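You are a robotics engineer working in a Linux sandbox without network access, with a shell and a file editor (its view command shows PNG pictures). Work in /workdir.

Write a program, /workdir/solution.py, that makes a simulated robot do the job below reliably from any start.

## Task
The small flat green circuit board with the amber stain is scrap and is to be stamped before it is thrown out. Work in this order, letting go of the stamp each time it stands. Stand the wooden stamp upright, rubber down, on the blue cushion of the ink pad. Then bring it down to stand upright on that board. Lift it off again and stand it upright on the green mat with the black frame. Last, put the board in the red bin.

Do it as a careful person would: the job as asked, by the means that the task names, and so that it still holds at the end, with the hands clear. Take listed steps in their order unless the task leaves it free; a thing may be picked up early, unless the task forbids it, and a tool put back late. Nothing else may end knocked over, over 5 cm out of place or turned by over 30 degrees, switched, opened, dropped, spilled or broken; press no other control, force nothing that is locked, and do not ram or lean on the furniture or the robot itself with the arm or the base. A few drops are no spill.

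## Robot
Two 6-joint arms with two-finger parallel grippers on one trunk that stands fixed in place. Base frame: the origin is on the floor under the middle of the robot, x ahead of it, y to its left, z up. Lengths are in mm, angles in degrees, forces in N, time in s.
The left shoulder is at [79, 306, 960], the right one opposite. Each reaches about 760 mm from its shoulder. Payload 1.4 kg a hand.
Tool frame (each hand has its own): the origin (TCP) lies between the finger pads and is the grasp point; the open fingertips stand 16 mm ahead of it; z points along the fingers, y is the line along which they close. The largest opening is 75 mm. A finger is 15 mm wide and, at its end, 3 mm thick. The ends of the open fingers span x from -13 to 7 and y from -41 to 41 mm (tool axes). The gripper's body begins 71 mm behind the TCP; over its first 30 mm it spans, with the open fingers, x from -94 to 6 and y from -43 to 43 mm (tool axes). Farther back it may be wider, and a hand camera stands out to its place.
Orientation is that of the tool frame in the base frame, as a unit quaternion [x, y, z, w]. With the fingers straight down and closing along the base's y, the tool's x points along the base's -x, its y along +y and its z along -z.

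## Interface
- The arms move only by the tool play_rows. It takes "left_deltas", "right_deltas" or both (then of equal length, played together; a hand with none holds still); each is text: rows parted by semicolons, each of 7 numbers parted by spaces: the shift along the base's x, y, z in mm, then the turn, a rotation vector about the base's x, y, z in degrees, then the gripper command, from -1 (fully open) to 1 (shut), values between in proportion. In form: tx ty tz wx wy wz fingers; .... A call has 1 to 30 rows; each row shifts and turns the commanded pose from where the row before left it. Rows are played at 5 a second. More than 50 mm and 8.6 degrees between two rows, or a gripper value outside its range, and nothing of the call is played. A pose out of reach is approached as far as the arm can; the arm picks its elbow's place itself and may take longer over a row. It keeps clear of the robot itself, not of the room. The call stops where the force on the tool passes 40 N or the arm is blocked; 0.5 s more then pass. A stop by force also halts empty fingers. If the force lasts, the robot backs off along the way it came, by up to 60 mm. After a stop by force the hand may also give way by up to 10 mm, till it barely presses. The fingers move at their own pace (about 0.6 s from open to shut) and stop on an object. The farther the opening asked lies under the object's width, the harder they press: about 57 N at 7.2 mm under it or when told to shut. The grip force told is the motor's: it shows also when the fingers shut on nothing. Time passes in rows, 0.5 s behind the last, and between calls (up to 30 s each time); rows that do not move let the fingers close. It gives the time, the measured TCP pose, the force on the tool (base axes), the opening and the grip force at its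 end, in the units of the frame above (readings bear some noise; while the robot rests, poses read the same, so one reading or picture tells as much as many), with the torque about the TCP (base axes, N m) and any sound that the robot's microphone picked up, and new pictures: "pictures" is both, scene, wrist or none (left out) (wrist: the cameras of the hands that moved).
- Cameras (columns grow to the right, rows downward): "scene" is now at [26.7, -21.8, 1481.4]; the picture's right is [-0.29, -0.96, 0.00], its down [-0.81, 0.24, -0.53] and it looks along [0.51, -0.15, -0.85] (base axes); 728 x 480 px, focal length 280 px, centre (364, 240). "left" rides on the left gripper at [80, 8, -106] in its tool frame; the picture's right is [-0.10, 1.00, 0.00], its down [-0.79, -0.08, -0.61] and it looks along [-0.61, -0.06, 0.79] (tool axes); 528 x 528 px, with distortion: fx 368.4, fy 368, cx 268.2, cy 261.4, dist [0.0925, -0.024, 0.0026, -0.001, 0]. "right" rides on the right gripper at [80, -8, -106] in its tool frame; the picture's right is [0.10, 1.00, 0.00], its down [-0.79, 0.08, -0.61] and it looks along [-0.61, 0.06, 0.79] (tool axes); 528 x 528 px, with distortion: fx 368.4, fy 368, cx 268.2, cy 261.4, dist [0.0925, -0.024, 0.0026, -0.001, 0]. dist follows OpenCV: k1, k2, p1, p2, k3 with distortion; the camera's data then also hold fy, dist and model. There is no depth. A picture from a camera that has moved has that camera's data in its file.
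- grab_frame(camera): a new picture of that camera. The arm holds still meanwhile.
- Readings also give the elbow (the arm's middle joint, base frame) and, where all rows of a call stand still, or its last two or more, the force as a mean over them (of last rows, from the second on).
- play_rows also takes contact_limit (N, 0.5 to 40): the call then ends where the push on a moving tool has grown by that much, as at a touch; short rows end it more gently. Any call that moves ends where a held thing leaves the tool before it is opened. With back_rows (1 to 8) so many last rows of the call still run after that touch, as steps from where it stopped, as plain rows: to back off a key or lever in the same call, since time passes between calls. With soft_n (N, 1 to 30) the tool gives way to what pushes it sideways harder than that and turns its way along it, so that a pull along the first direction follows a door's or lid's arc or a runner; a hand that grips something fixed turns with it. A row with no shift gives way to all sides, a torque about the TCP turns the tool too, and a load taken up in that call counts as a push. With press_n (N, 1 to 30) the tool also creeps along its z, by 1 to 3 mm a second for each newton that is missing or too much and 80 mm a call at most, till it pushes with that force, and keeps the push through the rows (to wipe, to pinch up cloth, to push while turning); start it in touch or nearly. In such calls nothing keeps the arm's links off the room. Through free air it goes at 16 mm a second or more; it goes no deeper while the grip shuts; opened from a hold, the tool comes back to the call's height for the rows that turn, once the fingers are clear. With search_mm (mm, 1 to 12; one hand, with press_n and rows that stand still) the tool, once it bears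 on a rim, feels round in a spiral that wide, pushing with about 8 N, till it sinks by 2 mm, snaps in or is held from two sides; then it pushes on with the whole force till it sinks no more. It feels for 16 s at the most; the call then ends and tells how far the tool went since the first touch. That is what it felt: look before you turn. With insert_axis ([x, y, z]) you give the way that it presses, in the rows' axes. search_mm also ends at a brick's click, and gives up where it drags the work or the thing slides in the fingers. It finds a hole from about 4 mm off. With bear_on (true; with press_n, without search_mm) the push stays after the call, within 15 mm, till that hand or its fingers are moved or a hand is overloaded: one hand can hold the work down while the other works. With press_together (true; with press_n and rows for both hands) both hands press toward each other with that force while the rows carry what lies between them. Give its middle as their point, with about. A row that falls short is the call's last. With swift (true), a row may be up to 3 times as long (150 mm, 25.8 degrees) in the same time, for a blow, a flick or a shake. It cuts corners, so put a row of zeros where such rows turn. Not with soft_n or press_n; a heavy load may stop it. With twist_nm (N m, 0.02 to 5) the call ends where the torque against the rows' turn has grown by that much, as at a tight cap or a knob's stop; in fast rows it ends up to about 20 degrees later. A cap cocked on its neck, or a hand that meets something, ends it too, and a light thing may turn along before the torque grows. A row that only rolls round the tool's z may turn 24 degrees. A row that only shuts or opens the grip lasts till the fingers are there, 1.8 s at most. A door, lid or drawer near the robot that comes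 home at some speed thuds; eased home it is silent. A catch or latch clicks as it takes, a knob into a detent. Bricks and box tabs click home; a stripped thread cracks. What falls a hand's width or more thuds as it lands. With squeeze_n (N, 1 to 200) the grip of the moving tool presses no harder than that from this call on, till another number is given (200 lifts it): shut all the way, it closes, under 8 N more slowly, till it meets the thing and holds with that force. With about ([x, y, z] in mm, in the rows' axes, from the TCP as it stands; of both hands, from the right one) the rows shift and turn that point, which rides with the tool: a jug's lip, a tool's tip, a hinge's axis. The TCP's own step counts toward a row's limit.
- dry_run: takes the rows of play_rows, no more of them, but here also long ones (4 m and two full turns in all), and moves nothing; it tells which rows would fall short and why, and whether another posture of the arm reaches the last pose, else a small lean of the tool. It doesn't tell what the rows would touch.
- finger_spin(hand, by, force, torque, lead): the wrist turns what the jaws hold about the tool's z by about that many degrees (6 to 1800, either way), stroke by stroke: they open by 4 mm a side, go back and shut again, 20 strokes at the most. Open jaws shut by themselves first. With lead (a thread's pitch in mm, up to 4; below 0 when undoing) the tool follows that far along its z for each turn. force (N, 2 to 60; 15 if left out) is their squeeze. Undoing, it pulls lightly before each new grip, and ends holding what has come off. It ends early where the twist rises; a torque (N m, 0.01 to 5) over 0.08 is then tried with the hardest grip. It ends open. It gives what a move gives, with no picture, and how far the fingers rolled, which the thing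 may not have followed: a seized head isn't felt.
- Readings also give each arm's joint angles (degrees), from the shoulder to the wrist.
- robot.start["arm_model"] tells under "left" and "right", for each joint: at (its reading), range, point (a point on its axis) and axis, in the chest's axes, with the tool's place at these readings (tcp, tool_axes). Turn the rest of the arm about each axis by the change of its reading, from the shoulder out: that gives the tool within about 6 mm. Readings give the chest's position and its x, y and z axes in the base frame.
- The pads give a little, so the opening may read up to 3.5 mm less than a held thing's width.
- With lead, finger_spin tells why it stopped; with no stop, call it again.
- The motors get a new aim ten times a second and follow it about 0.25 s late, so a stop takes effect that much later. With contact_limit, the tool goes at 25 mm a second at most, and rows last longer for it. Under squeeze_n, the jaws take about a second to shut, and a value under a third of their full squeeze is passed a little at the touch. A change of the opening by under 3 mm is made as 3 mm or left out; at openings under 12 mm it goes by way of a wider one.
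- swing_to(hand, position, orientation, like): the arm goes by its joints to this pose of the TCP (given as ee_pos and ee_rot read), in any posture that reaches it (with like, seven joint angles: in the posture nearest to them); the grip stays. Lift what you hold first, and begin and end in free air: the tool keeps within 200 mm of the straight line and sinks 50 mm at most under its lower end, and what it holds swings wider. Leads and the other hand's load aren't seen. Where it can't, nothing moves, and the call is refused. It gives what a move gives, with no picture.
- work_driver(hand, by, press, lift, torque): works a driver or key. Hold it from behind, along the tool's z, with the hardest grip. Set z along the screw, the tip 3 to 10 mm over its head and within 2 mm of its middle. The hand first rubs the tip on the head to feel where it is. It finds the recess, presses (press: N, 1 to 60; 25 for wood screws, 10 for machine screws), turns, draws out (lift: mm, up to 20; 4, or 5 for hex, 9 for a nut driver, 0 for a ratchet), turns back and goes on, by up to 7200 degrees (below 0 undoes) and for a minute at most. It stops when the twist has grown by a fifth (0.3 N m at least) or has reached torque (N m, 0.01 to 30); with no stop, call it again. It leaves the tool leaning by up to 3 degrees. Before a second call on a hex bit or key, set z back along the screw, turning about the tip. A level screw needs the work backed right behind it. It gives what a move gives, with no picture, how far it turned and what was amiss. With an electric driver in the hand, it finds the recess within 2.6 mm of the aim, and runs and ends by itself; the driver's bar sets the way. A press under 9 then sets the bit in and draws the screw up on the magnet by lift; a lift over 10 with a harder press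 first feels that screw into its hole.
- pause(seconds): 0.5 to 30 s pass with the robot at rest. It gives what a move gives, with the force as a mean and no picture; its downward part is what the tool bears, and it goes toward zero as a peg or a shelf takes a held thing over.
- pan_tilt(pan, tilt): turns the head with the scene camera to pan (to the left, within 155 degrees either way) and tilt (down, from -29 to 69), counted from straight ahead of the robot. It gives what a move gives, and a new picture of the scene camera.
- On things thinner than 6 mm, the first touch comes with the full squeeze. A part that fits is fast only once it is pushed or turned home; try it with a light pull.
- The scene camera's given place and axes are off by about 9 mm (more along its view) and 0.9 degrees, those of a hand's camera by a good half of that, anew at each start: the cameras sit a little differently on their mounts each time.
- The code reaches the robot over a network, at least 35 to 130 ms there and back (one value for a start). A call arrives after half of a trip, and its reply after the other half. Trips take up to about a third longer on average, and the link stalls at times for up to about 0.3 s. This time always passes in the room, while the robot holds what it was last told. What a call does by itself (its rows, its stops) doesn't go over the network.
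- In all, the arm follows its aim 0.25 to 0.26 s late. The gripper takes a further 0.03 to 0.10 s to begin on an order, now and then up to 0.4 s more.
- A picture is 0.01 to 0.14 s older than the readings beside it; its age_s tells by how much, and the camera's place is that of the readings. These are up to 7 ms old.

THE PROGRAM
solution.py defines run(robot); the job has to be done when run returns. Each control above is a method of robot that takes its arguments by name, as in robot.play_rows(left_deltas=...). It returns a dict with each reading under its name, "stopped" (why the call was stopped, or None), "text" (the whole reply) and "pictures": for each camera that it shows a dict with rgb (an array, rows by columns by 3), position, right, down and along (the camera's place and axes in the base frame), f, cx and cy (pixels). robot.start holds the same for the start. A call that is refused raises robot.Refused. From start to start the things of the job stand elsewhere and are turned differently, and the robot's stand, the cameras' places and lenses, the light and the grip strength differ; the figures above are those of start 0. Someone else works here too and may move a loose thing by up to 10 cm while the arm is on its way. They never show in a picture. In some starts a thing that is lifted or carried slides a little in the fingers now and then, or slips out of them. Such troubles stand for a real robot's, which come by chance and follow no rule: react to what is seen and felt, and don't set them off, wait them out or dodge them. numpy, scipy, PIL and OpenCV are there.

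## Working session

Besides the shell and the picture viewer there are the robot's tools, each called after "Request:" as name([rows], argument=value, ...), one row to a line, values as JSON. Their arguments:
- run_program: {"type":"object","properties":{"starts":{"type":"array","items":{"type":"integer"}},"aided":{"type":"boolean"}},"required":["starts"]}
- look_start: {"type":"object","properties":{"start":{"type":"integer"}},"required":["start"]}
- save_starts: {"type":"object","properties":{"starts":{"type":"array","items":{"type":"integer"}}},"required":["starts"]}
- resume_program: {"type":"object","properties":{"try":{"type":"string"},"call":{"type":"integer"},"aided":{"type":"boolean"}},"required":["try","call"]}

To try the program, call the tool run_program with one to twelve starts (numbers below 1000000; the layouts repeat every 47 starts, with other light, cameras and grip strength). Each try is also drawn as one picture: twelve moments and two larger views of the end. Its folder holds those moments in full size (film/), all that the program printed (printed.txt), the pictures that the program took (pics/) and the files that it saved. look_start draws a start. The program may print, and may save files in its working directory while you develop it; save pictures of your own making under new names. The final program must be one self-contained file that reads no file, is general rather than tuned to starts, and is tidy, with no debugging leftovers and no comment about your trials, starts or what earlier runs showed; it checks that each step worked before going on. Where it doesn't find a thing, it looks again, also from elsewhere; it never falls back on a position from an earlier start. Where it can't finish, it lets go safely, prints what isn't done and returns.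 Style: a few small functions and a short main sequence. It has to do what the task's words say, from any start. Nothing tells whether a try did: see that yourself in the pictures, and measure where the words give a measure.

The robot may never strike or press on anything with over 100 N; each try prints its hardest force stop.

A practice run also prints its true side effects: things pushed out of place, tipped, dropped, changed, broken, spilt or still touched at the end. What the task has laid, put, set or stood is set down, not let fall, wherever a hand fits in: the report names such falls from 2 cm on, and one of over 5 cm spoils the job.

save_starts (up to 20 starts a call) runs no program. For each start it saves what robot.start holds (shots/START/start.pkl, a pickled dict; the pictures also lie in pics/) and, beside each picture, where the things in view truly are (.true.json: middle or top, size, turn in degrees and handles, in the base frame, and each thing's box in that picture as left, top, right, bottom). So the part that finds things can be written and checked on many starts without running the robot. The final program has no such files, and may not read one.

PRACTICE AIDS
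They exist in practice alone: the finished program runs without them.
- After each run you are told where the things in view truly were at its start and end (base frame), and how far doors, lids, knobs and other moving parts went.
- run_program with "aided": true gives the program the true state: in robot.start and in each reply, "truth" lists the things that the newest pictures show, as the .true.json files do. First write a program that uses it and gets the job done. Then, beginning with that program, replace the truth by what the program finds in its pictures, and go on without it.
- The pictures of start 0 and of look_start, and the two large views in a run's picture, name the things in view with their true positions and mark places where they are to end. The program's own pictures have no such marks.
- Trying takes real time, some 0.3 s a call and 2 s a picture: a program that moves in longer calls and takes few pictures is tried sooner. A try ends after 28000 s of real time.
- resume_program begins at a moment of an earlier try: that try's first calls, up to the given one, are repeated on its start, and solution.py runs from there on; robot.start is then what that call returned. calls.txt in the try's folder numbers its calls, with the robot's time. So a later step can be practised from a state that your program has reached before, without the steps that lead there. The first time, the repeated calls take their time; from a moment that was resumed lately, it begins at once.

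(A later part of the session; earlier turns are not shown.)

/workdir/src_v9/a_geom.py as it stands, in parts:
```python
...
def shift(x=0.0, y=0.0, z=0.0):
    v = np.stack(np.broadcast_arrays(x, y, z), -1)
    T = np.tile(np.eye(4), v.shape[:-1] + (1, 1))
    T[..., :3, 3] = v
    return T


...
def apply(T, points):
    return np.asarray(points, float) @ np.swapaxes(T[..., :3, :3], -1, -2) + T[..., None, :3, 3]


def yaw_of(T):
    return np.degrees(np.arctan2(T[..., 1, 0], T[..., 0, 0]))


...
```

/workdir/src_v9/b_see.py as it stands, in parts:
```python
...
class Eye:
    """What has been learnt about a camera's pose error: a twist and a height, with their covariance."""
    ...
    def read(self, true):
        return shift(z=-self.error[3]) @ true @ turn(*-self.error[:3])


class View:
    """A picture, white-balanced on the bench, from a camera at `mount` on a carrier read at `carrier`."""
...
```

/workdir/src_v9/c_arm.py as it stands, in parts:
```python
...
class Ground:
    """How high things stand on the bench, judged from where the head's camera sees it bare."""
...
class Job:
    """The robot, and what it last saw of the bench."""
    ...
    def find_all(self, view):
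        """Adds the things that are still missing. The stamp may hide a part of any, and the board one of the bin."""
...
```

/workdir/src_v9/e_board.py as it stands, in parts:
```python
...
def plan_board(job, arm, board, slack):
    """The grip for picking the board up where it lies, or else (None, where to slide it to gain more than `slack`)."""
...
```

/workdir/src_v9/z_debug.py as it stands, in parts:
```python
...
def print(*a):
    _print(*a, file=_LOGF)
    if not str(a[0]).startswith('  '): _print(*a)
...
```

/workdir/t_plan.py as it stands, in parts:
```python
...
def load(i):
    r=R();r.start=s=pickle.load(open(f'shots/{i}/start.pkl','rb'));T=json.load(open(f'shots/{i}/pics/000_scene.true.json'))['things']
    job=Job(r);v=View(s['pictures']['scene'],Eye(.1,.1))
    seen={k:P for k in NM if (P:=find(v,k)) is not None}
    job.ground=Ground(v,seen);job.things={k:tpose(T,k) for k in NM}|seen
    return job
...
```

Request:
run_program(starts=[2000,2001,2002,2003,2004,2005,2006,2007])

```text
start 2000: the program ran to its end; ended at 338 s after 216 calls; force stops 0; side effects: none; picture: runs/049_start2000/film.png
truly, at the start (base frame, mm): rubber stamp middle [431.0, 359.0, 924.0], turned -18.0 degrees; ink pad top [460.0, 132.0, 899.0], turned -88.0 degrees; freshly soldered board middle [470.0, -194.0, 887.0], turned -4.0 degrees; cleaning jig middle [690.0, -100.0, 889.0], turned -90.0 degrees; red reject bin top [469.0, -402.0, 888.0], turned 164.0 degrees; red reject bin middle [468.0, -402.0, 907.0], turned 164.0 degrees; ink pad middle [496.0, 133.0, 893.0], turned -88.0 degrees; route card middle [620.0, 350.0, 886.0], turned -90.0 degrees; hexagon socket middle [655.0, -431.0, 916.0], turned to 0.0 degrees (shut 0.0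, open 360.0); driver spindle middle [655.0, -455.0, 916.0], slid to -0.0 (shut 0.0, open 8.0); grey screw dish middle [660.0, -330.0, 892.0], turned -90.0 degrees; antistatic brush middle [615.0, 130.0, 902.0], turned -80.0 degrees; amber standoff driver middle [673.0, -570.0, 913.0], turned -180.0 degrees
truly, at the end (base frame, mm): rubber stamp middle [695.0, -98.0, 927.0], turned 178.0 degrees; ink pad top [460.0, 132.0, 899.0], turned -88.0 degrees; freshly soldered board middle [476.0, -408.0, 924.0], turned -16.0 degrees; cleaning jig middle [690.0, -100.0, 889.0], turned -90.0 degrees; red reject bin middle [475.0, -414.0, 907.0], turned 163.0 degrees
truly, parts that move: hexagon socket turns from 0 (shut) to 360 (open) degrees: 0 at the start, 0 to 0 on the way, 0 at the end; driver spindle slides from 0 (shut) to 8 (open) mm: -0 at the start, -0 to -0 on the way, -0 at the end; conveyor main switch turns from -45 (shut) to 45 (open) degrees: 45 at the start, 45 to 45 on the way, 45 at the end; bowl feeder switch turns from -12 (shut) to 12 (open) degrees: -12 at the start, -12 to -12 on the way, -12 at the end; feed rate dial turns from -45 (shut) to 45 (open) degrees: -45 at the start, -45 to -45 on the way, -45 at the end; green send button slides from 0 (shut) to 4 (open) mm: -0 at the start, -0 to -0 on the way, -0 at the end; red stop button slides from 0 (shut) to 4 (open) mm: -0 at the start, -0 to -0 on the way, -0 at the end; blue return button slides from 0 (shut) to 4 (open) mm: -0 at the start, -0 to -0 on the way, -0 at the end
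Done.

start 2001: the program ran to its end; ended at 345 s after 217 calls; force stops 0; side effects: none; picture: runs/049_start2001/film.png
truly, at the start (base frame, mm): rubber stamp middle [361.0, 204.0, 924.0], turned -126.0 degrees; ink pad top [522.0, 118.0, 899.0], turned -13.0 degrees; freshly soldered board middle [487.0, -137.0, 887.0], turned 180.0 degrees; cleaning jig middle [690.0, -100.0, 889.0], turned -90.0 degrees; red reject bin top [505.0, -292.0, 888.0], turned -90.0 degrees; red reject bin middle [505.0, -294.0, 907.0], turned -90.0 degrees; route card middle [620.0, 350.0, 886.0], turned -90.0 degrees; ink pad middle [530.0, 153.0, 893.0], turned -13.0 degrees; hexagon socket middle [655.0, -431.0, 916.0], turned to 0.0 degrees (shut 0.0, open 360.0); grey screw dish middle [660.0, -330.0, 892.0], turned -90.0 degrees; driver spindle middle [655.0, -455.0, 916.0], slid to -0.0 (shut 0.0, open 8.0); antistatic brush middle [640.0, 174.0, 902.0], turned -80.0 degrees; amber standoff driver middle [673.0, -570.0, 913.0], turned -180.0 degrees
truly, at the end (base frame, mm): rubber stamp middle [704.0, -127.0, 927.0], turned 179.0 degrees; ink pad top [522.0, 118.0, 899.0], turned -13.0 degrees; freshly soldered board middle [509.0, -306.0, 925.0], turned -89.0 degrees; cleaning jig middle [690.0, -100.0, 889.0], turned -90.0 degrees; red reject bin top [512.0, -301.0, 888.0], turned -89.0 degrees; red reject bin middle [512.0, -303.0, 907.0], turned -89.0 degrees
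truly, parts that move: hexagon socket turns from 0 (shut) to 360 (open) degrees: 0 at the start, 0 to 0 on the way, 0 at the end; driver spindle slides from 0 (shut) to 8 (open) mm: -0 at the start, -0 to -0 on the way, -0 at the end; feed rate dial turns from -45 (shut) to 45 (open) degrees: -45 at the start, -45 to -45 on the way, -45 at the end; bowl feeder switch turns from -12 (shut) to 12 (open) degrees: -12 at the start, -12 to -12 on the way, -12 at the end; conveyor main switch turns from -45 (shut) to 45 (open) degrees: 45 at the start, 45 to 45 on the way, 45 at the end; green send button slides from 0 (shut) to 4 (open) mm: -0 at the start, -0 to -0 on the way, -0 at the end; red stop button slides from 0 (shut) to 4 (open) mm: -0 at the start, -0 to -0 on the way, -0 at the end; blue return button slides from 0 (shut) to 4 (open) mm: -0 at the start, -0 to -0 on the way, -0 at the end
Done.

start 2002: the program ran to its end; ended at 334 s after 211 calls; force stops 0; side effects: none; picture: runs/049_start2002/film.png
truly, at the start (base frame, mm): rubber stamp middle [370.0, 182.0, 924.0], turned 116.0 degrees; ink pad top [563.0, 56.0, 899.0], turned 85.0 degrees; freshly soldered board middle [526.0, -179.0, 887.0], turned -69.0 degrees; cleaning jig middle [690.0, -200.0, 889.0], turned -90.0 degrees; red reject bin top [408.0, -471.0, 888.0], turned -179.0 degrees; red reject bin middle [407.0, -471.0, 907.0], turned -179.0 degrees; route card middle [620.0, 250.0, 886.0], turned -90.0 degrees; ink pad middle [527.0, 59.0, 893.0], turned 85.0 degrees; steel screw middle [637.0, -409.0, 891.0], turned -53.0 degrees; hexagon socket middle [655.0, -531.0, 916.0], turned to 0.0 degrees (shut 0.0, open 360.0); driver spindle middle [655.0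, -555.0, 916.0], slid to -0.0 (shut 0.0, open 8.0)
truly, at the end (base frame, mm): rubber stamp middle [695.0, -200.0, 927.0], turned 91.0 degrees; ink pad top [563.0, 56.0, 899.0], turned 85.0 degrees; freshly soldered board middle [414.0, -468.0, 924.0], turned -180.0 degrees; cleaning jig middle [690.0, -200.0, 889.0], turned -90.0 degrees; red reject bin middle [414.0, -474.0, 907.0], turned 179.0 degrees
truly, parts that move: hexagon socket turns from 0 (shut) to 360 (open) degrees: 0 at the start, 0 to 0 on the way, 0 at the end; driver spindle slides from 0 (shut) to 8 (open) mm: -0 at the start, -0 to -0 on the way, -0 at the end; conveyor main switch turns from -45 (shut) to 45 (open) degrees: 45 at the start, 45 to 45 on the way, 45 at the end; bowl feeder switch turns from -12 (shut) to 12 (open) degrees: -12 at the start, -12 to -12 on the way, -12 at the end; green send button slides from 0 (shut) to 4 (open) mm: -0 at the start, -0 to -0 on the way, -0 at the end; feed rate dial turns from -45 (shut) to 45 (open) degrees: -44.9 at the start, -44.9 to -44.9 on the way, -44.9 at the end; red stop button slides from 0 (shut) to 4 (open) mm: -0 at the start, -0 to -0 on the way, -0 at the end; blue return button slides from 0 (shut) to 4 (open) mm: -0 at the start, -0 to -0 on the way, -0 at the end
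Done.

start 2003: the program ran to its end; ended at 330 s after 209 calls; force stops 0; side effects: none; picture: runs/049_start2003/film.png
truly, at the start (base frame, mm): rubber stamp middle [540.0, 328.0, 924.0], turned -112.0 degrees; ink pad top [528.0, 62.0, 899.0], turned 57.0 degrees; freshly soldered board middle [456.0, -83.0, 887.0], turned 168.0 degrees; cleaning jig middle [690.0, -150.0, 889.0], turned -90.0 degrees; red reject bin top [488.0, -437.0, 888.0], turned -88.0 degrees; red reject bin middle [488.0, -438.0, 907.0], turned -88.0 degrees; route card middle [620.0, 300.0, 886.0], turned -90.0 degrees; grey screw dish middle [660.0, -380.0, 892.0], turned -90.0 degrees; hexagon socket middle [655.0, -481.0, 916.0], turned to 0.0 degrees (shut 0.0, open 360.0); ink pad middle [498.0, 82.0, 893.0], turned 57.0 degrees; driver spindle middle [655.0, -505.0, 916.0], slid to -0.0 (shut 0.0, open 8.0); antistatic brush middle [640.0, 118.0, 902.0], turned -80.0 degrees; amber standoff driver middle [673.0, -620.0, 913.0], turned -180.0 degrees
truly, at the end (base frame, mm): rubber stamp middle [700.0, -147.0, 927.0], turned 93.0 degrees; ink pad top [528.0, 62.0, 899.0], turned 57.0 degrees; freshly soldered board middle [492.0, -425.0, 924.0], turned 93.0 degrees; cleaning jig middle [690.0, -150.0, 889.0], turned -90.0 degrees; red reject bin middle [494.0, -439.0, 907.0], turned -87.0 degrees
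truly, parts that move: hexagon socket turns from 0 (shut) to 360 (open) degrees: 0 at the start, 0 to 0 on the way, 0 at the end; driver spindle slides from 0 (shut) to 8 (open) mm: -0 at the start, -0 to -0 on the way, -0 at the end; feed rate dial turns from -45 (shut) to 45 (open) degrees: -45 at the start, -45 to -45 on the way, -45 at the end; bowl feeder switch turns from -12 (shut) to 12 (open) degrees: -12 at the start, -12 to -12 on the way, -12 at the end; blue return button slides from 0 (shut) to 4 (open) mm: -0 at the start, -0 to -0 on the way, -0 at the end; conveyor main switch turns from -45 (shut) to 45 (open) degrees: 45 at the start, 45 to 45 on the way, 45 at the end; red stop button slides from 0 (shut) to 4 (open) mm: -0 at the start, -0 to -0 on the way, -0 at the end; green send button slides from 0 (shut) to 4 (open) mm: -0 at the start, -0 to -0 on the way, -0 at the end
Done.

start 2004: the program ran to its end; ended at 340 s after 212 calls; force stops 0; side effects: none; picture: runs/049_start2004/film.png
truly, at the start (base frame, mm): rubber stamp middle [496.0, 276.0, 924.0], turned 104.0 degrees; ink pad top [392.0, 148.0, 899.0], turned -172.0 degrees; freshly soldered board middle [486.0, -52.0, 887.0], turned -169.0 degrees; cleaning jig middle [690.0, -50.0, 889.0], turned -90.0 degrees; red reject bin top [475.0, -211.0, 888.0], turned -90.0 degrees; red reject bin middle [475.0, -213.0, 907.0], turned -90.0 degrees; ink pad middle [397.0, 112.0, 893.0], turned -172.0 degrees; route card middle [620.0, 400.0, 886.0], turned -90.0 degrees; antistatic brush middle [585.0, 180.0, 902.0], turned -80.0 degrees; hexagon socket middle [655.0, -381.0, 916.0], turned to 0.0 degrees (shut 0.0, open 360.0); driver spindle middle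 [655.0, -405.0, 916.0], slid to -0.0 (shut 0.0, open 8.0); grey screw dish middle [660.0, -280.0, 892.0], turned -90.0 degrees; amber standoff driver middle [673.0, -520.0, 913.0], turned -180.0 degrees
truly, at the end (base frame, mm): rubber stamp middle [699.0, -75.0, 927.0], turned -6.0 degrees; ink pad top [392.0, 148.0, 899.0], turned -172.0 degrees; freshly soldered board middle [481.0, -212.0, 924.0], turned -93.0 degrees; cleaning jig middle [690.0, -50.0, 889.0], turned -90.0 degrees; red reject bin top [484.0, -208.0, 888.0], turned -92.0 degrees
truly, parts that move: hexagon socket turns from 0 (shut) to 360 (open) degrees: 0 at the start, 0 to 0 on the way, 0 at the end; driver spindle slides from 0 (shut) to 8 (open) mm: -0 at the start, -0 to -0 on the way, -0 at the end; conveyor main switch turns from -45 (shut) to 45 (open) degrees: 45 at the start, 45 to 45 on the way, 45 at the end; bowl feeder switch turns from -12 (shut) to 12 (open) degrees: -12 at the start, -12 to -12 on the way, -12 at the end; green send button slides from 0 (shut) to 4 (open) mm: -0 at the start, -0 to -0 on the way, -0 at the end; feed rate dial turns from -45 (shut) to 45 (open) degrees: -45 at the start, -45 to -45 on the way, -45 at the end; red stop button slides from 0 (shut) to 4 (open) mm: -0 at the start, -0 to -0 on the way, -0 at the end; blue return button slides from 0 (shut) to 4 (open) mm: -0 at the start, -0 to -0 on the way, -0 at the end
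Done.

start 2005: the program ran to its end; ended at 349 s after 223 calls; force stops 0; side effects: none; picture: runs/049_start2005/film.png
truly, at the start (base frame, mm): rubber stamp middle [410.0, 223.0, 924.0], turned -160.0 degrees; ink pad top [513.0, -9.0, 899.0], turned 138.0 degrees; freshly soldered board middle [464.0, -200.0, 887.0], turned 2.0 degrees; cleaning jig middle [690.0, -200.0, 889.0], turned -90.0 degrees; red reject bin top [480.0, -502.0, 888.0], turned -122.0 degrees; red reject bin middle [479.0, -503.0, 907.0], turned -122.0 degrees; route card middle [620.0, 250.0, 886.0], turned -90.0 degrees; grey screw dish middle [660.0, -430.0, 892.0], turned -90.0 degrees; hexagon socket middle [655.0, -531.0, 916.0], turned to 0.0 degrees (shut 0.0, open 360.0); driver spindle middle [655.0, -555.0, 916.0], slid to -0.0 (shut 0.0, open 8.0); ink pad middle [489.0, -36.0, 893.0], turned 138.0 degrees
truly, at the end (base frame, mm): rubber stamp middle [711.0, -200.0, 927.0], turned -106.0 degrees; ink pad top [513.0, -9.0, 899.0], turned 138.0 degrees; freshly soldered board middle [492.0, -508.0, 925.0], turned 54.0 degrees; cleaning jig middle [690.0, -200.0, 889.0], turned -90.0 degrees; red reject bin top [499.0, -507.0, 888.0], turned -124.0 degrees; red reject bin middle [498.0, -508.0, 907.0], turned -124.0 degrees
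truly, parts that move: hexagon socket turns from 0 (shut) to 360 (open) degrees: 0 at the start, 0 to 0 on the way, 0 at the end; driver spindle slides from 0 (shut) to 8 (open) mm: -0 at the start, -0 to -0 on the way, -0 at the end; feed rate dial turns from -45 (shut) to 45 (open) degrees: -45 at the start, -45 to -45 on the way, -45 at the end; bowl feeder switch turns from -12 (shut) to 12 (open) degrees: -12 at the start, -12 to -12 on the way, -12 at the end; conveyor main switch turns from -45 (shut) to 45 (open) degrees: 45 at the start, 45 to 45 on the way, 45 at the end; red stop button slides from 0 (shut) to 4 (open) mm: -0 at the start, -0 to -0 on the way, -0 at the end; blue return button slides from 0 (shut) to 4 (open) mm: -0 at the start, -0 to -0 on the way, -0 at the end; green send button slides from 0 (shut) to 4 (open) mm: -0 at the start, -0 to -0 on the way, -0 at the end
Done.

start 2006: the program ran to its end; ended at 360 s after 205 calls; force stops 0; side effects: none; picture: runs/049_start2006/film.png
truly, at the start (base frame, mm): rubber stamp middle [504.0, 318.0, 924.0], turned -179.0 degrees; ink pad top [411.0, 219.0, 899.0], turned -167.0 degrees; freshly soldered board middle [388.0, 20.0, 887.0], turned -173.0 degrees; cleaning jig middle [690.0, 0.0, 889.0], turned -90.0 degrees; red reject bin top [396.0, -245.0, 888.0], turned -170.0 degrees; red reject bin middle [395.0, -245.0, 907.0], turned -170.0 degrees; ink pad middle [419.0, 184.0, 893.0], turned -167.0 degrees; antistatic brush middle [580.0, 230.0, 902.0], turned -80.0 degrees; route card middle [620.0, 450.0, 886.0], turned -90.0 degrees; driver spindle middle [655.0, -355.0, 916.0], slid to -0.0 (shut 0.0, open 8.0); hexagon socket middle [655.0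, -331.0, 916.0], turned to 0.0 degrees (shut 0.0, open 360.0); amber standoff driver middle [673.0, -470.0, 913.0], turned -180.0 degrees; grey screw dish middle [660.0, -230.0, 892.0], turned -90.0 degrees; flux cleaner pot middle [700.0, 210.0, 918.0], turned -90.0 degrees
truly, at the end (base frame, mm): rubber stamp middle [699.0, 5.0, 927.0], turned -179.0 degrees; ink pad top [411.0, 219.0, 899.0], turned -167.0 degrees; freshly soldered board middle [402.0, -249.0, 924.0], turned -172.0 degrees; cleaning jig middle [690.0, 0.0, 889.0], turned -90.0 degrees; red reject bin middle [404.0, -252.0, 907.0], turned -172.0 degrees; ink pad middle [419.0, 184.0, 893.0], turned -167.0 degrees
truly, parts that move: driver spindle slides from 0 (shut) to 8 (open) mm: -0 at the start, -0 to -0 on the way, -0 at the end; hexagon socket turns from 0 (shut) to 360 (open) degrees: 0 at the start, 0 to 0 on the way, 0 at the end; conveyor main switch turns from -45 (shut) to 45 (open) degrees: 45 at the start, 45 to 45 on the way, 45 at the end; green send button slides from 0 (shut) to 4 (open) mm: -0 at the start, -0 to -0 on the way, -0 at the end; bowl feeder switch turns from -12 (shut) to 12 (open) degrees: -12 at the start, -12 to -12 on the way, -12 at the end; red stop button slides from 0 (shut) to 4 (open) mm: -0 at the start, -0 to -0 on the way, -0 at the end; feed rate dial turns from -45 (shut) to 45 (open) degrees: -45 at the start, -45 to -45 on the way, -45 at the end; blue return button slides from 0 (shut) to 4 (open) mm: -0 at the start, -0 to -0 on the way, -0 at the end
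Done.

start 2007: the program ran to its end; ended at 401 s after 256 calls; force stops 0; side effects: none; picture: runs/049_start2007/film.png
truly, at the start (base frame, mm): rubber stamp middle [349.0, 239.0, 924.0], turned 163.0 degrees; ink pad top [526.0, 192.0, 899.0], turned 74.0 degrees; freshly soldered board middle [477.0, -1.0, 887.0], turned -116.0 degrees; cleaning jig middle [690.0, -100.0, 889.0], turned -90.0 degrees; red reject bin top [419.0, -205.0, 888.0], turned -113.0 degrees; red reject bin middle [418.0, -206.0, 907.0], turned -113.0 degrees; ink pad middle [491.0, 202.0, 893.0], turned 74.0 degrees; route card middle [620.0, 350.0, 886.0], turned -90.0 degrees; hexagon socket middle [655.0, -431.0, 916.0], turned to 0.0 degrees (shut 0.0, open 360.0); grey screw dish middle [660.0, -330.0, 892.0], turned -90.0 degrees; driver spindle middle [655.0, -455.0, 916.0], slid to -0.0 (shut 0.0, open 8.0); antistatic brush middle [640.0, 192.0, 902.0], turned -80.0 degrees; amber standoff driver middle [673.0, -570.0, 913.0], turned -180.0 degrees
truly, at the end (base frame, mm): rubber stamp middle [695.0, -106.0, 927.0], turned -98.0 degrees; ink pad top [526.0, 197.0, 899.0], turned 68.0 degrees; freshly soldered board middle [420.0, -203.0, 924.0], turned -114.0 degrees; cleaning jig middle [690.0, -100.0, 889.0], turned -90.0 degrees
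truly, parts that move: hexagon socket turns from 0 (shut) to 360 (open) degrees: 0 at the start, 0 to 0 on the way, 0 at the end; driver spindle slides from 0 (shut) to 8 (open) mm: -0 at the start, -0 to -0 on the way, -0 at the end; feed rate dial turns from -45 (shut) to 45 (open) degrees: -45 at the start, -45 to -45 on the way, -45 at the end; bowl feeder switch turns from -12 (shut) to 12 (open) degrees: -12 at the start, -12 to -12 on the way, -12 at the end; conveyor main switch turns from -45 (shut) to 45 (open) degrees: 45 at the start, 45 to 45 on the way, 45 at the end; green send button slides from 0 (shut) to 4 (open) mm: -0 at the start, -0 to -0 on the way, -0 at the end; red stop button slides from 0 (shut) to 4 (open) mm: -0 at the start, -0 to -0 on the way, -0 at the end; blue return button slides from 0 (shut) to 4 (open) mm: -0 at the start, -0 to -0 on the way, -0 at the end
Done.
```

View /workdir/runs/049_start2007/film.png

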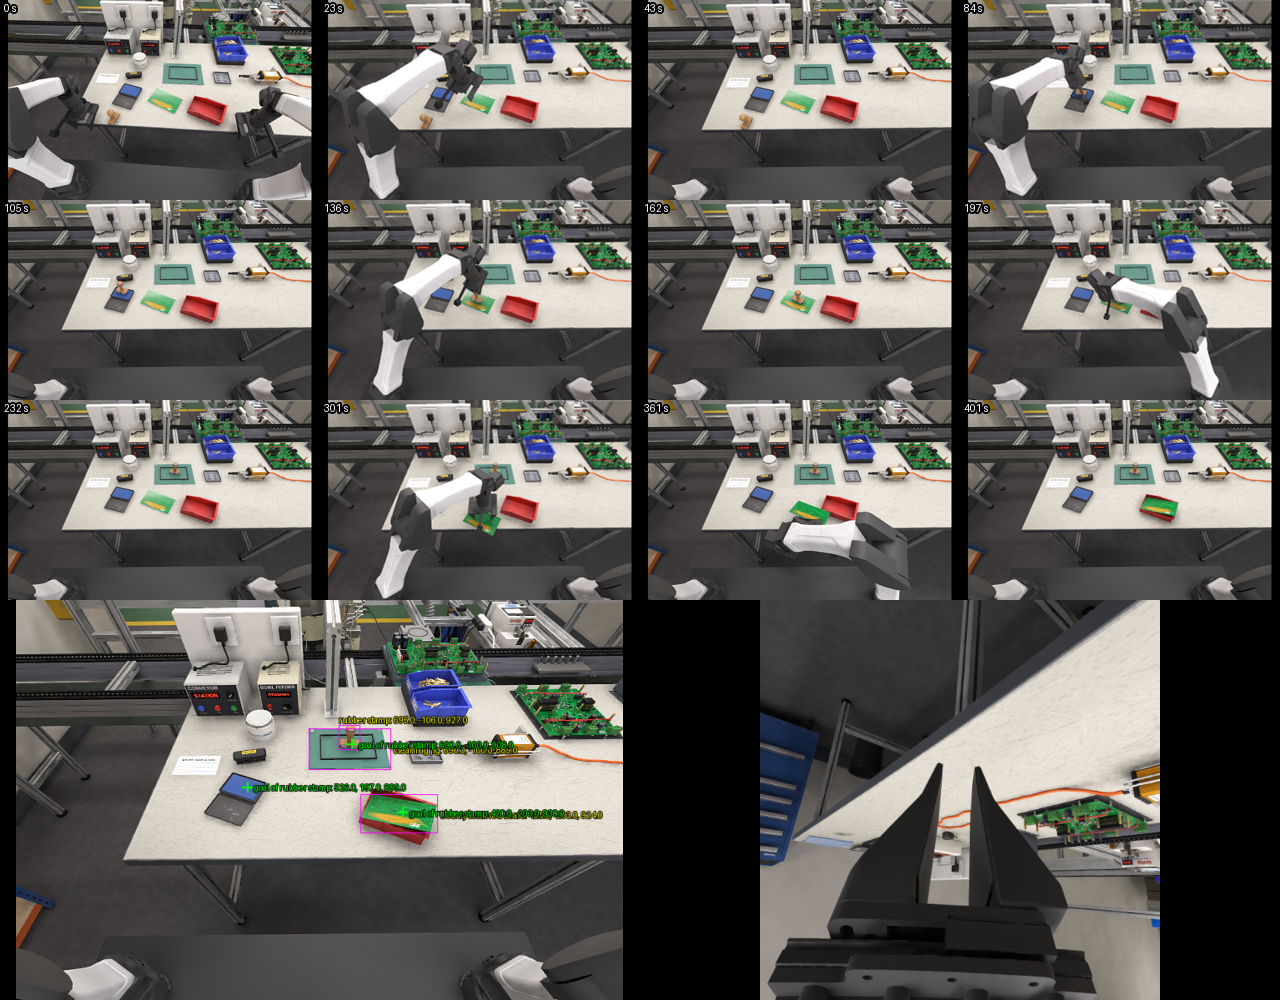

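```bash
cd /workdir; ls runs/049_start2007 runs/049_start2007/film; ls runs/049_start2007/pics | tr '\n' ' '; cut -c1-150 runs/049_start2007/calls.txt | head -20; cat runs/049_start200*/printed.txt
```

```text
runs/049_start2007:
calls.txt
film
film.png
pics
printed.txt
solution.py

runs/049_start2007/film:
00_0s.png
01_23s.png
02_43s.png
03_84s.png
04_105s.png
05_136s.png
06_162s.png
07_197s.png
08_232s.png
09_301s.png
10_361s.png
11_401s.png
000_left.json 000_left.png 000_right.json 000_right.png 000_scene.json 000_scene.png 007_scene.json 007_scene.png 011_left.json 011_left.png 014_left.json 014_left.png 018_left.json 018_left.png 022_scene.json 022_scene.png 023_scene.json 023_scene.png 027_left.json 027_left.png 029_left.json 029_left.png 033_left.json 033_left.png 037_left.json 037_left.png 041_left.json 041_left.png 045_left.json 045_left.png 048_left.json 048_left.png 053_left.json 053_left.png 070_scene.json 070_scene.png 071_scene.json 071_scene.png 075_left.json 075_left.png 077_left.json 077_left.png 080_left.json 080_left.png 086_left.json 086_left.png 092_left.json 092_left.png 095_left.json 095_left.png 098_left.json 098_left.png 104_left.json 104_left.png 122_scene.json 122_scene.png 123_scene.json 123_scene.png 127_right.json 127_right.png 130_right.json 130_right.png 133_right.json 133_right.png 137_right.json 137_right.png 139_right.json 139_right.png 142_right.json 142_right.png 148_right.json 148_right.png 151_right.json 151_right.png 159_right.json 159_right.png 175_scene.json 175_scene.png 176_scene.json 176_scene.png 177_scene.json 177_scene.png 180_right.json 180_right.png 184_right.json 184_right.png 190_right.json 190_right.png 202_right.json 202_right.png 210_left.json 210_left.png 224_right.json 224_right.png 230_right.json 230_right.png 242_right.json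 242_right.png 245_right.json 245_right.png 248_right.json 248_right.png 253_scene.json 253_scene.png 259_scene.json 259_scene.png 262_right.json 262_right.png 265_right.json 265_right.png 288_scene.json 288_scene.png 289_scene.json 289_scene.png 1 2.2 s play_rows
2 6.2 s play_rows
3 8.3 s play_rows
4 12.3 s play_rows
5 13.4 s pan_tilt
6 17.7 s dry_run
7 22.9 s play_rows
8 22.9 s grab_frame
9 23.1 s dry_run
10 25.5 s play_rows
11 25.5 s grab_frame
12 25.7 s dry_run
13 29.4 s play_rows
14 29.5 s grab_frame
15 30.7 s dry_run
16 36.1 s play_rows
17 37.1 s pan_tilt
18 43.1 s pan_tilt
19 47.3 s dry_run
20 53.6 s play_rows
Done.
Done.
Done.
Done.
Done.
Done.
Done.
Done.
```

```bash
cd /workdir; python - <<'EOF'
import cv2,numpy as np
d='runs/049_start2007/pics/'
L=['045_left','048_left','053_left','075_left','077_left','080_left','086_left','092_left']
t=[cv2.resize(cv2.imread(d+n+'.png'),(400,400)) for n in L]
for im,n in zip(t,L): cv2.putText(im,n,(5,20),0,.6,(0,0,255),2)
S=[cv2.resize(cv2.imread(d+n+'.png')[170:290,200:360],(400,300),interpolation=cv2.INTER_CUBIC) for n in ['023_scene','070_scene','122_scene','175_scene']]
cv2.imwrite('/tmp/m.png',np.vstack([np.hstack(t[:4]),np.hstack(t[4:]),np.hstack(S)]))
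EOF
```

```text
(no output)
```

View /tmp/m.png

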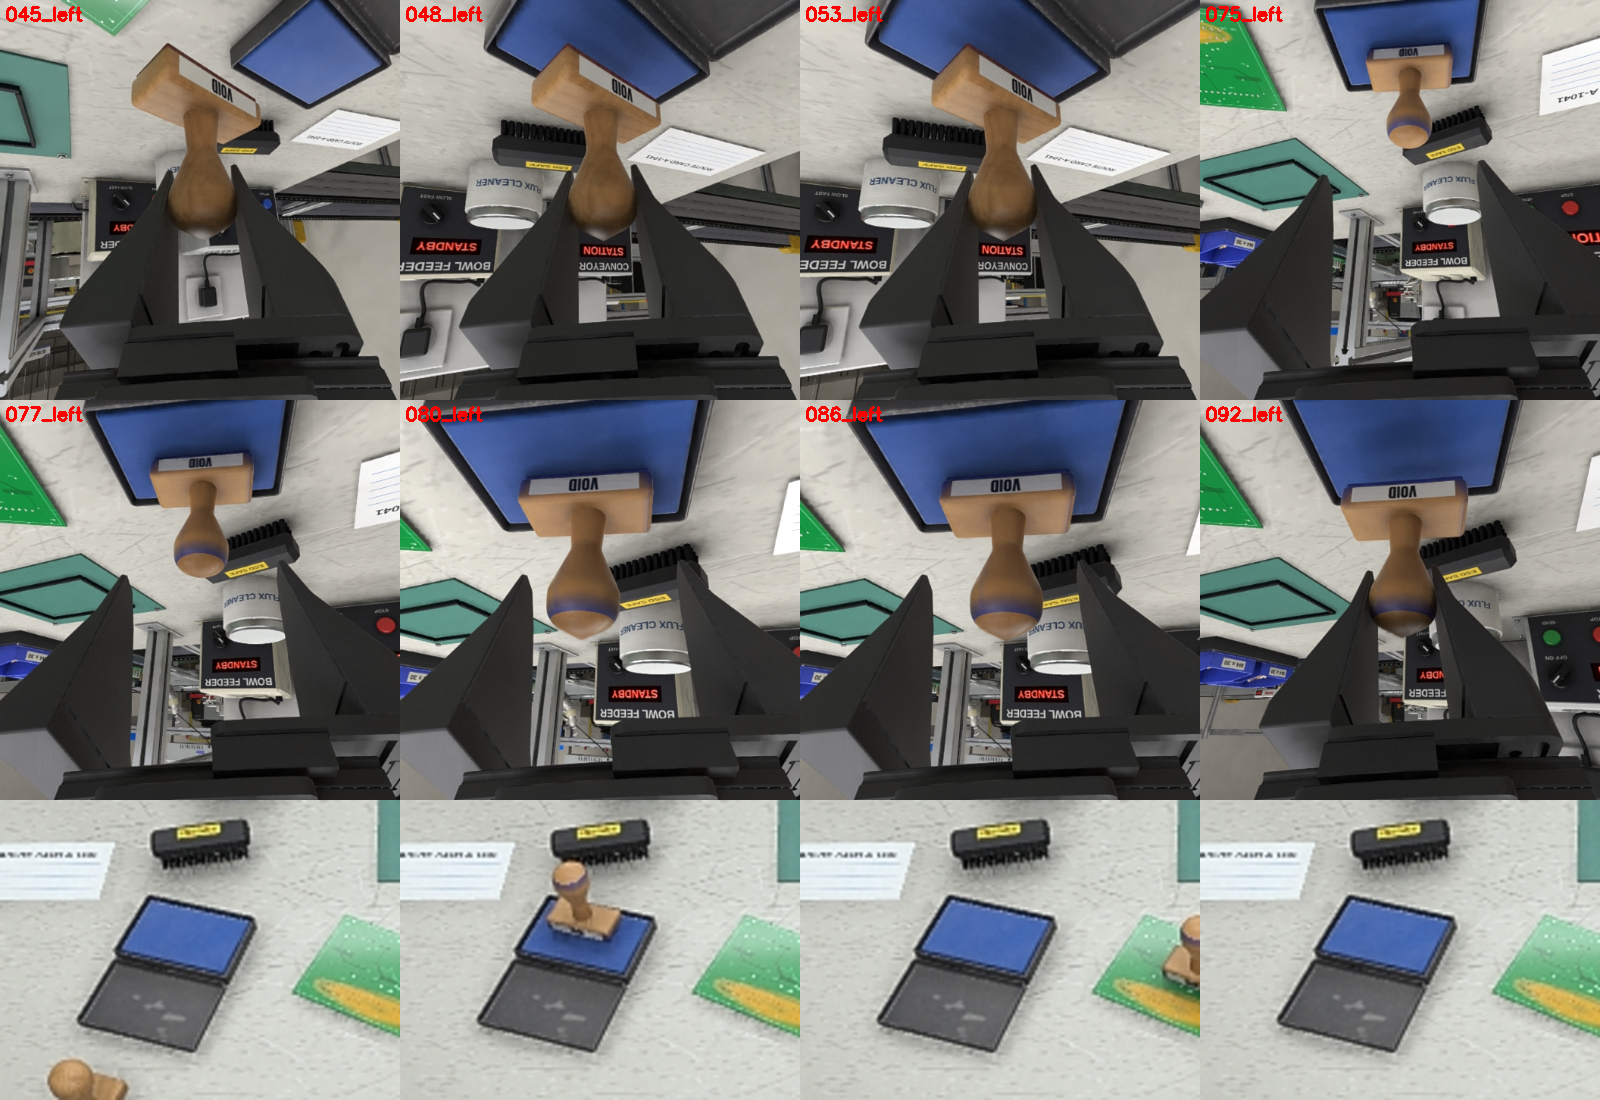

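```bash
cd /workdir; python - <<'EOF'
import cv2,numpy as np
d='runs/049_start2007/pics/'
def c(n):
    im=cv2.resize(cv2.imread(d+n+'.png')[170:320,200:400],(520,390),interpolation=cv2.INTER_CUBIC);cv2.putText(im,n,(5,20),0,.6,(0,0,255),2);return im
S=[c(n) for n in ['007_scene','177_scene','289_scene']]
L=['184_right','190_right','202_right','210_left','224_right','230_right']
t=[cv2.resize(cv2.imread(d+n+'.png'),(520,520)) for n in L]
for im,n in zip(t,L): cv2.putText(im,n,(5,20),0,.6,(0,0,255),2)
cv2.imwrite('/tmp/m.png',np.vstack([np.hstack(S),np.hstack(t[:3]),np.hstack(t[3:])]))
EOF
```

```text
(no output)
```

View /tmp/m.png

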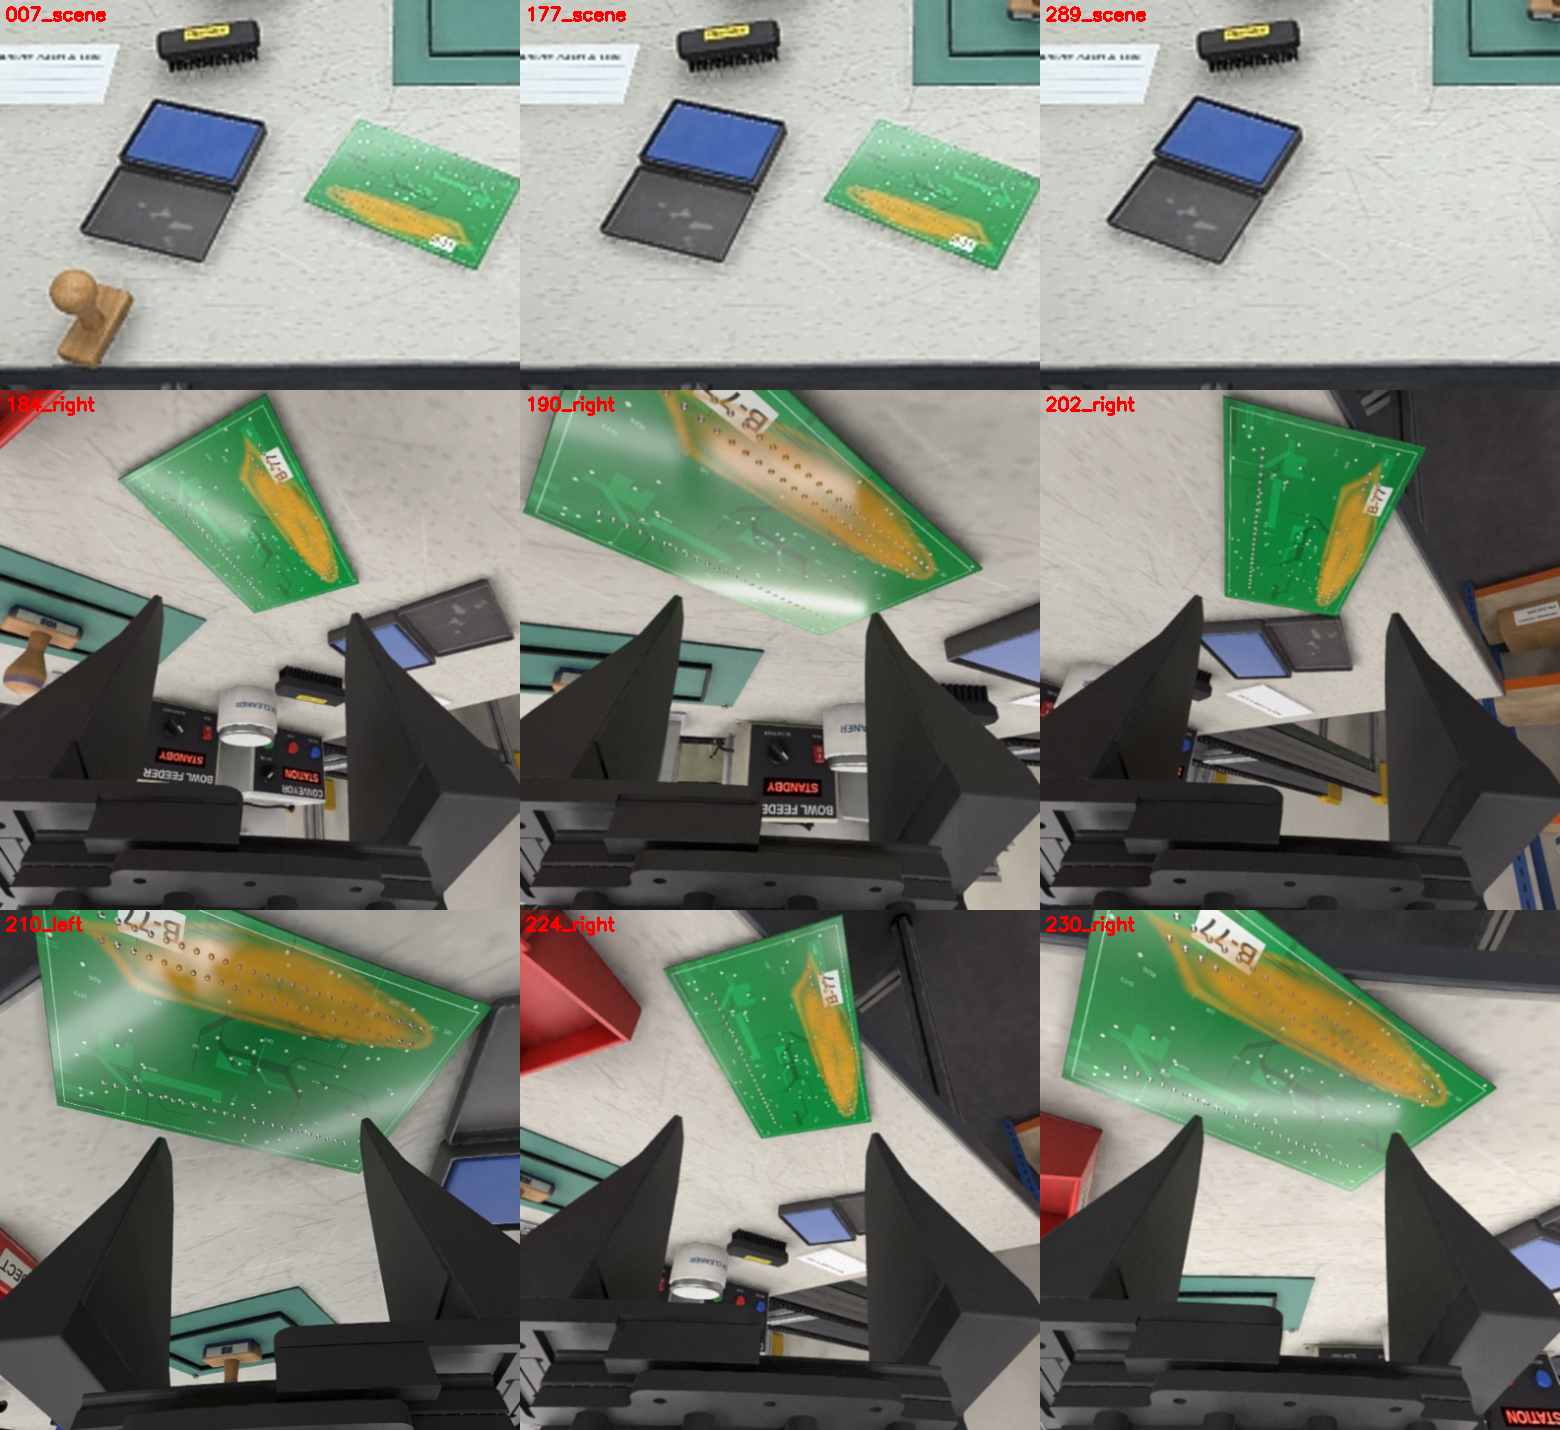

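```bash
cd /workdir; cat runs/049_start2007/pics/177_scene.json; cat > t_slide2.py <<'EOF'
import sys,json,pickle,glob
exec(''.join(open(f'src/{n}.py').read() for n in 'a_geom b_see c_arm d_stamp e_board'.split()))
np.set_printoptions(precision=1,suppress=True,linewidth=200)
def pic(p):
    j=json.load(open(p+'.json'));j['rgb']=cv2.imread(p+'.png')[...,::-1].copy();return j
class R: start=pickle.load(open('shots/1000/start.pkl','rb'))
def job_of(p,true_board=None):
    job=Job(R);P=pic(p);v=View(P,Eye(.1,.1));job.find_all(v)
    if true_board is not None:
        P['position']=np.array(P['position'])+np.r_[np.array(true_board)-job.things['board'][:2,3],0];job.things={};v=View(P,Eye(.1,.1));job.find_all(v)
    job.ground=Ground(v,job.things);job.ground.stamp=job.things.get('stamp');return job,v
if __name__=='__main__':
    job,v=job_of('runs/049_start2007/pics/177_scene',(477,-1))
    b=job.things['board'];print(job.ground.edge,b[:2,3],yaw_of(b))
    g,goal=plan_board(job,job.arms[1],b,.3);print(goal[:2,3],yaw_of(goal))
    im=np.dstack([job.ground.heights*5]*3).clip(0,255).astype(np.uint8);im=cv2.resize(im,None,fx=5,fy=5,interpolation=cv2.INTER_NEAREST)
    for T,c in ((b,(0,255,0)),(goal,(0,0,255)),(shift(x=30)@goal,(0,255,255))):
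        p=apply(T,[(-80,-50,0),(80,-50,0),(80,50,0),(-80,50,0)]);cv2.polylines(im,[np.int32(np.c_[p[:,1]+900,p[:,0]])],True,c,1)
    cv2.imwrite('/tmp/m.png',im[200:800,500:1300][::-1,::-1])
EOF
python t_slide2.py
```

```text
{"position": [35.9, 0.1, 1488.1], "right": [0.0004, -1.0, 0.0], "down": [-0.7978, -0.0003, -0.603], "along": [0.603, 0.0002, -0.7978], "f": 334.7, "cx": 364.0, "cy": 240.0, "age_s": 0.033}311.0 [477.  -1.] 64.02175663586559
[353.  89.] 44.02175663586559
```

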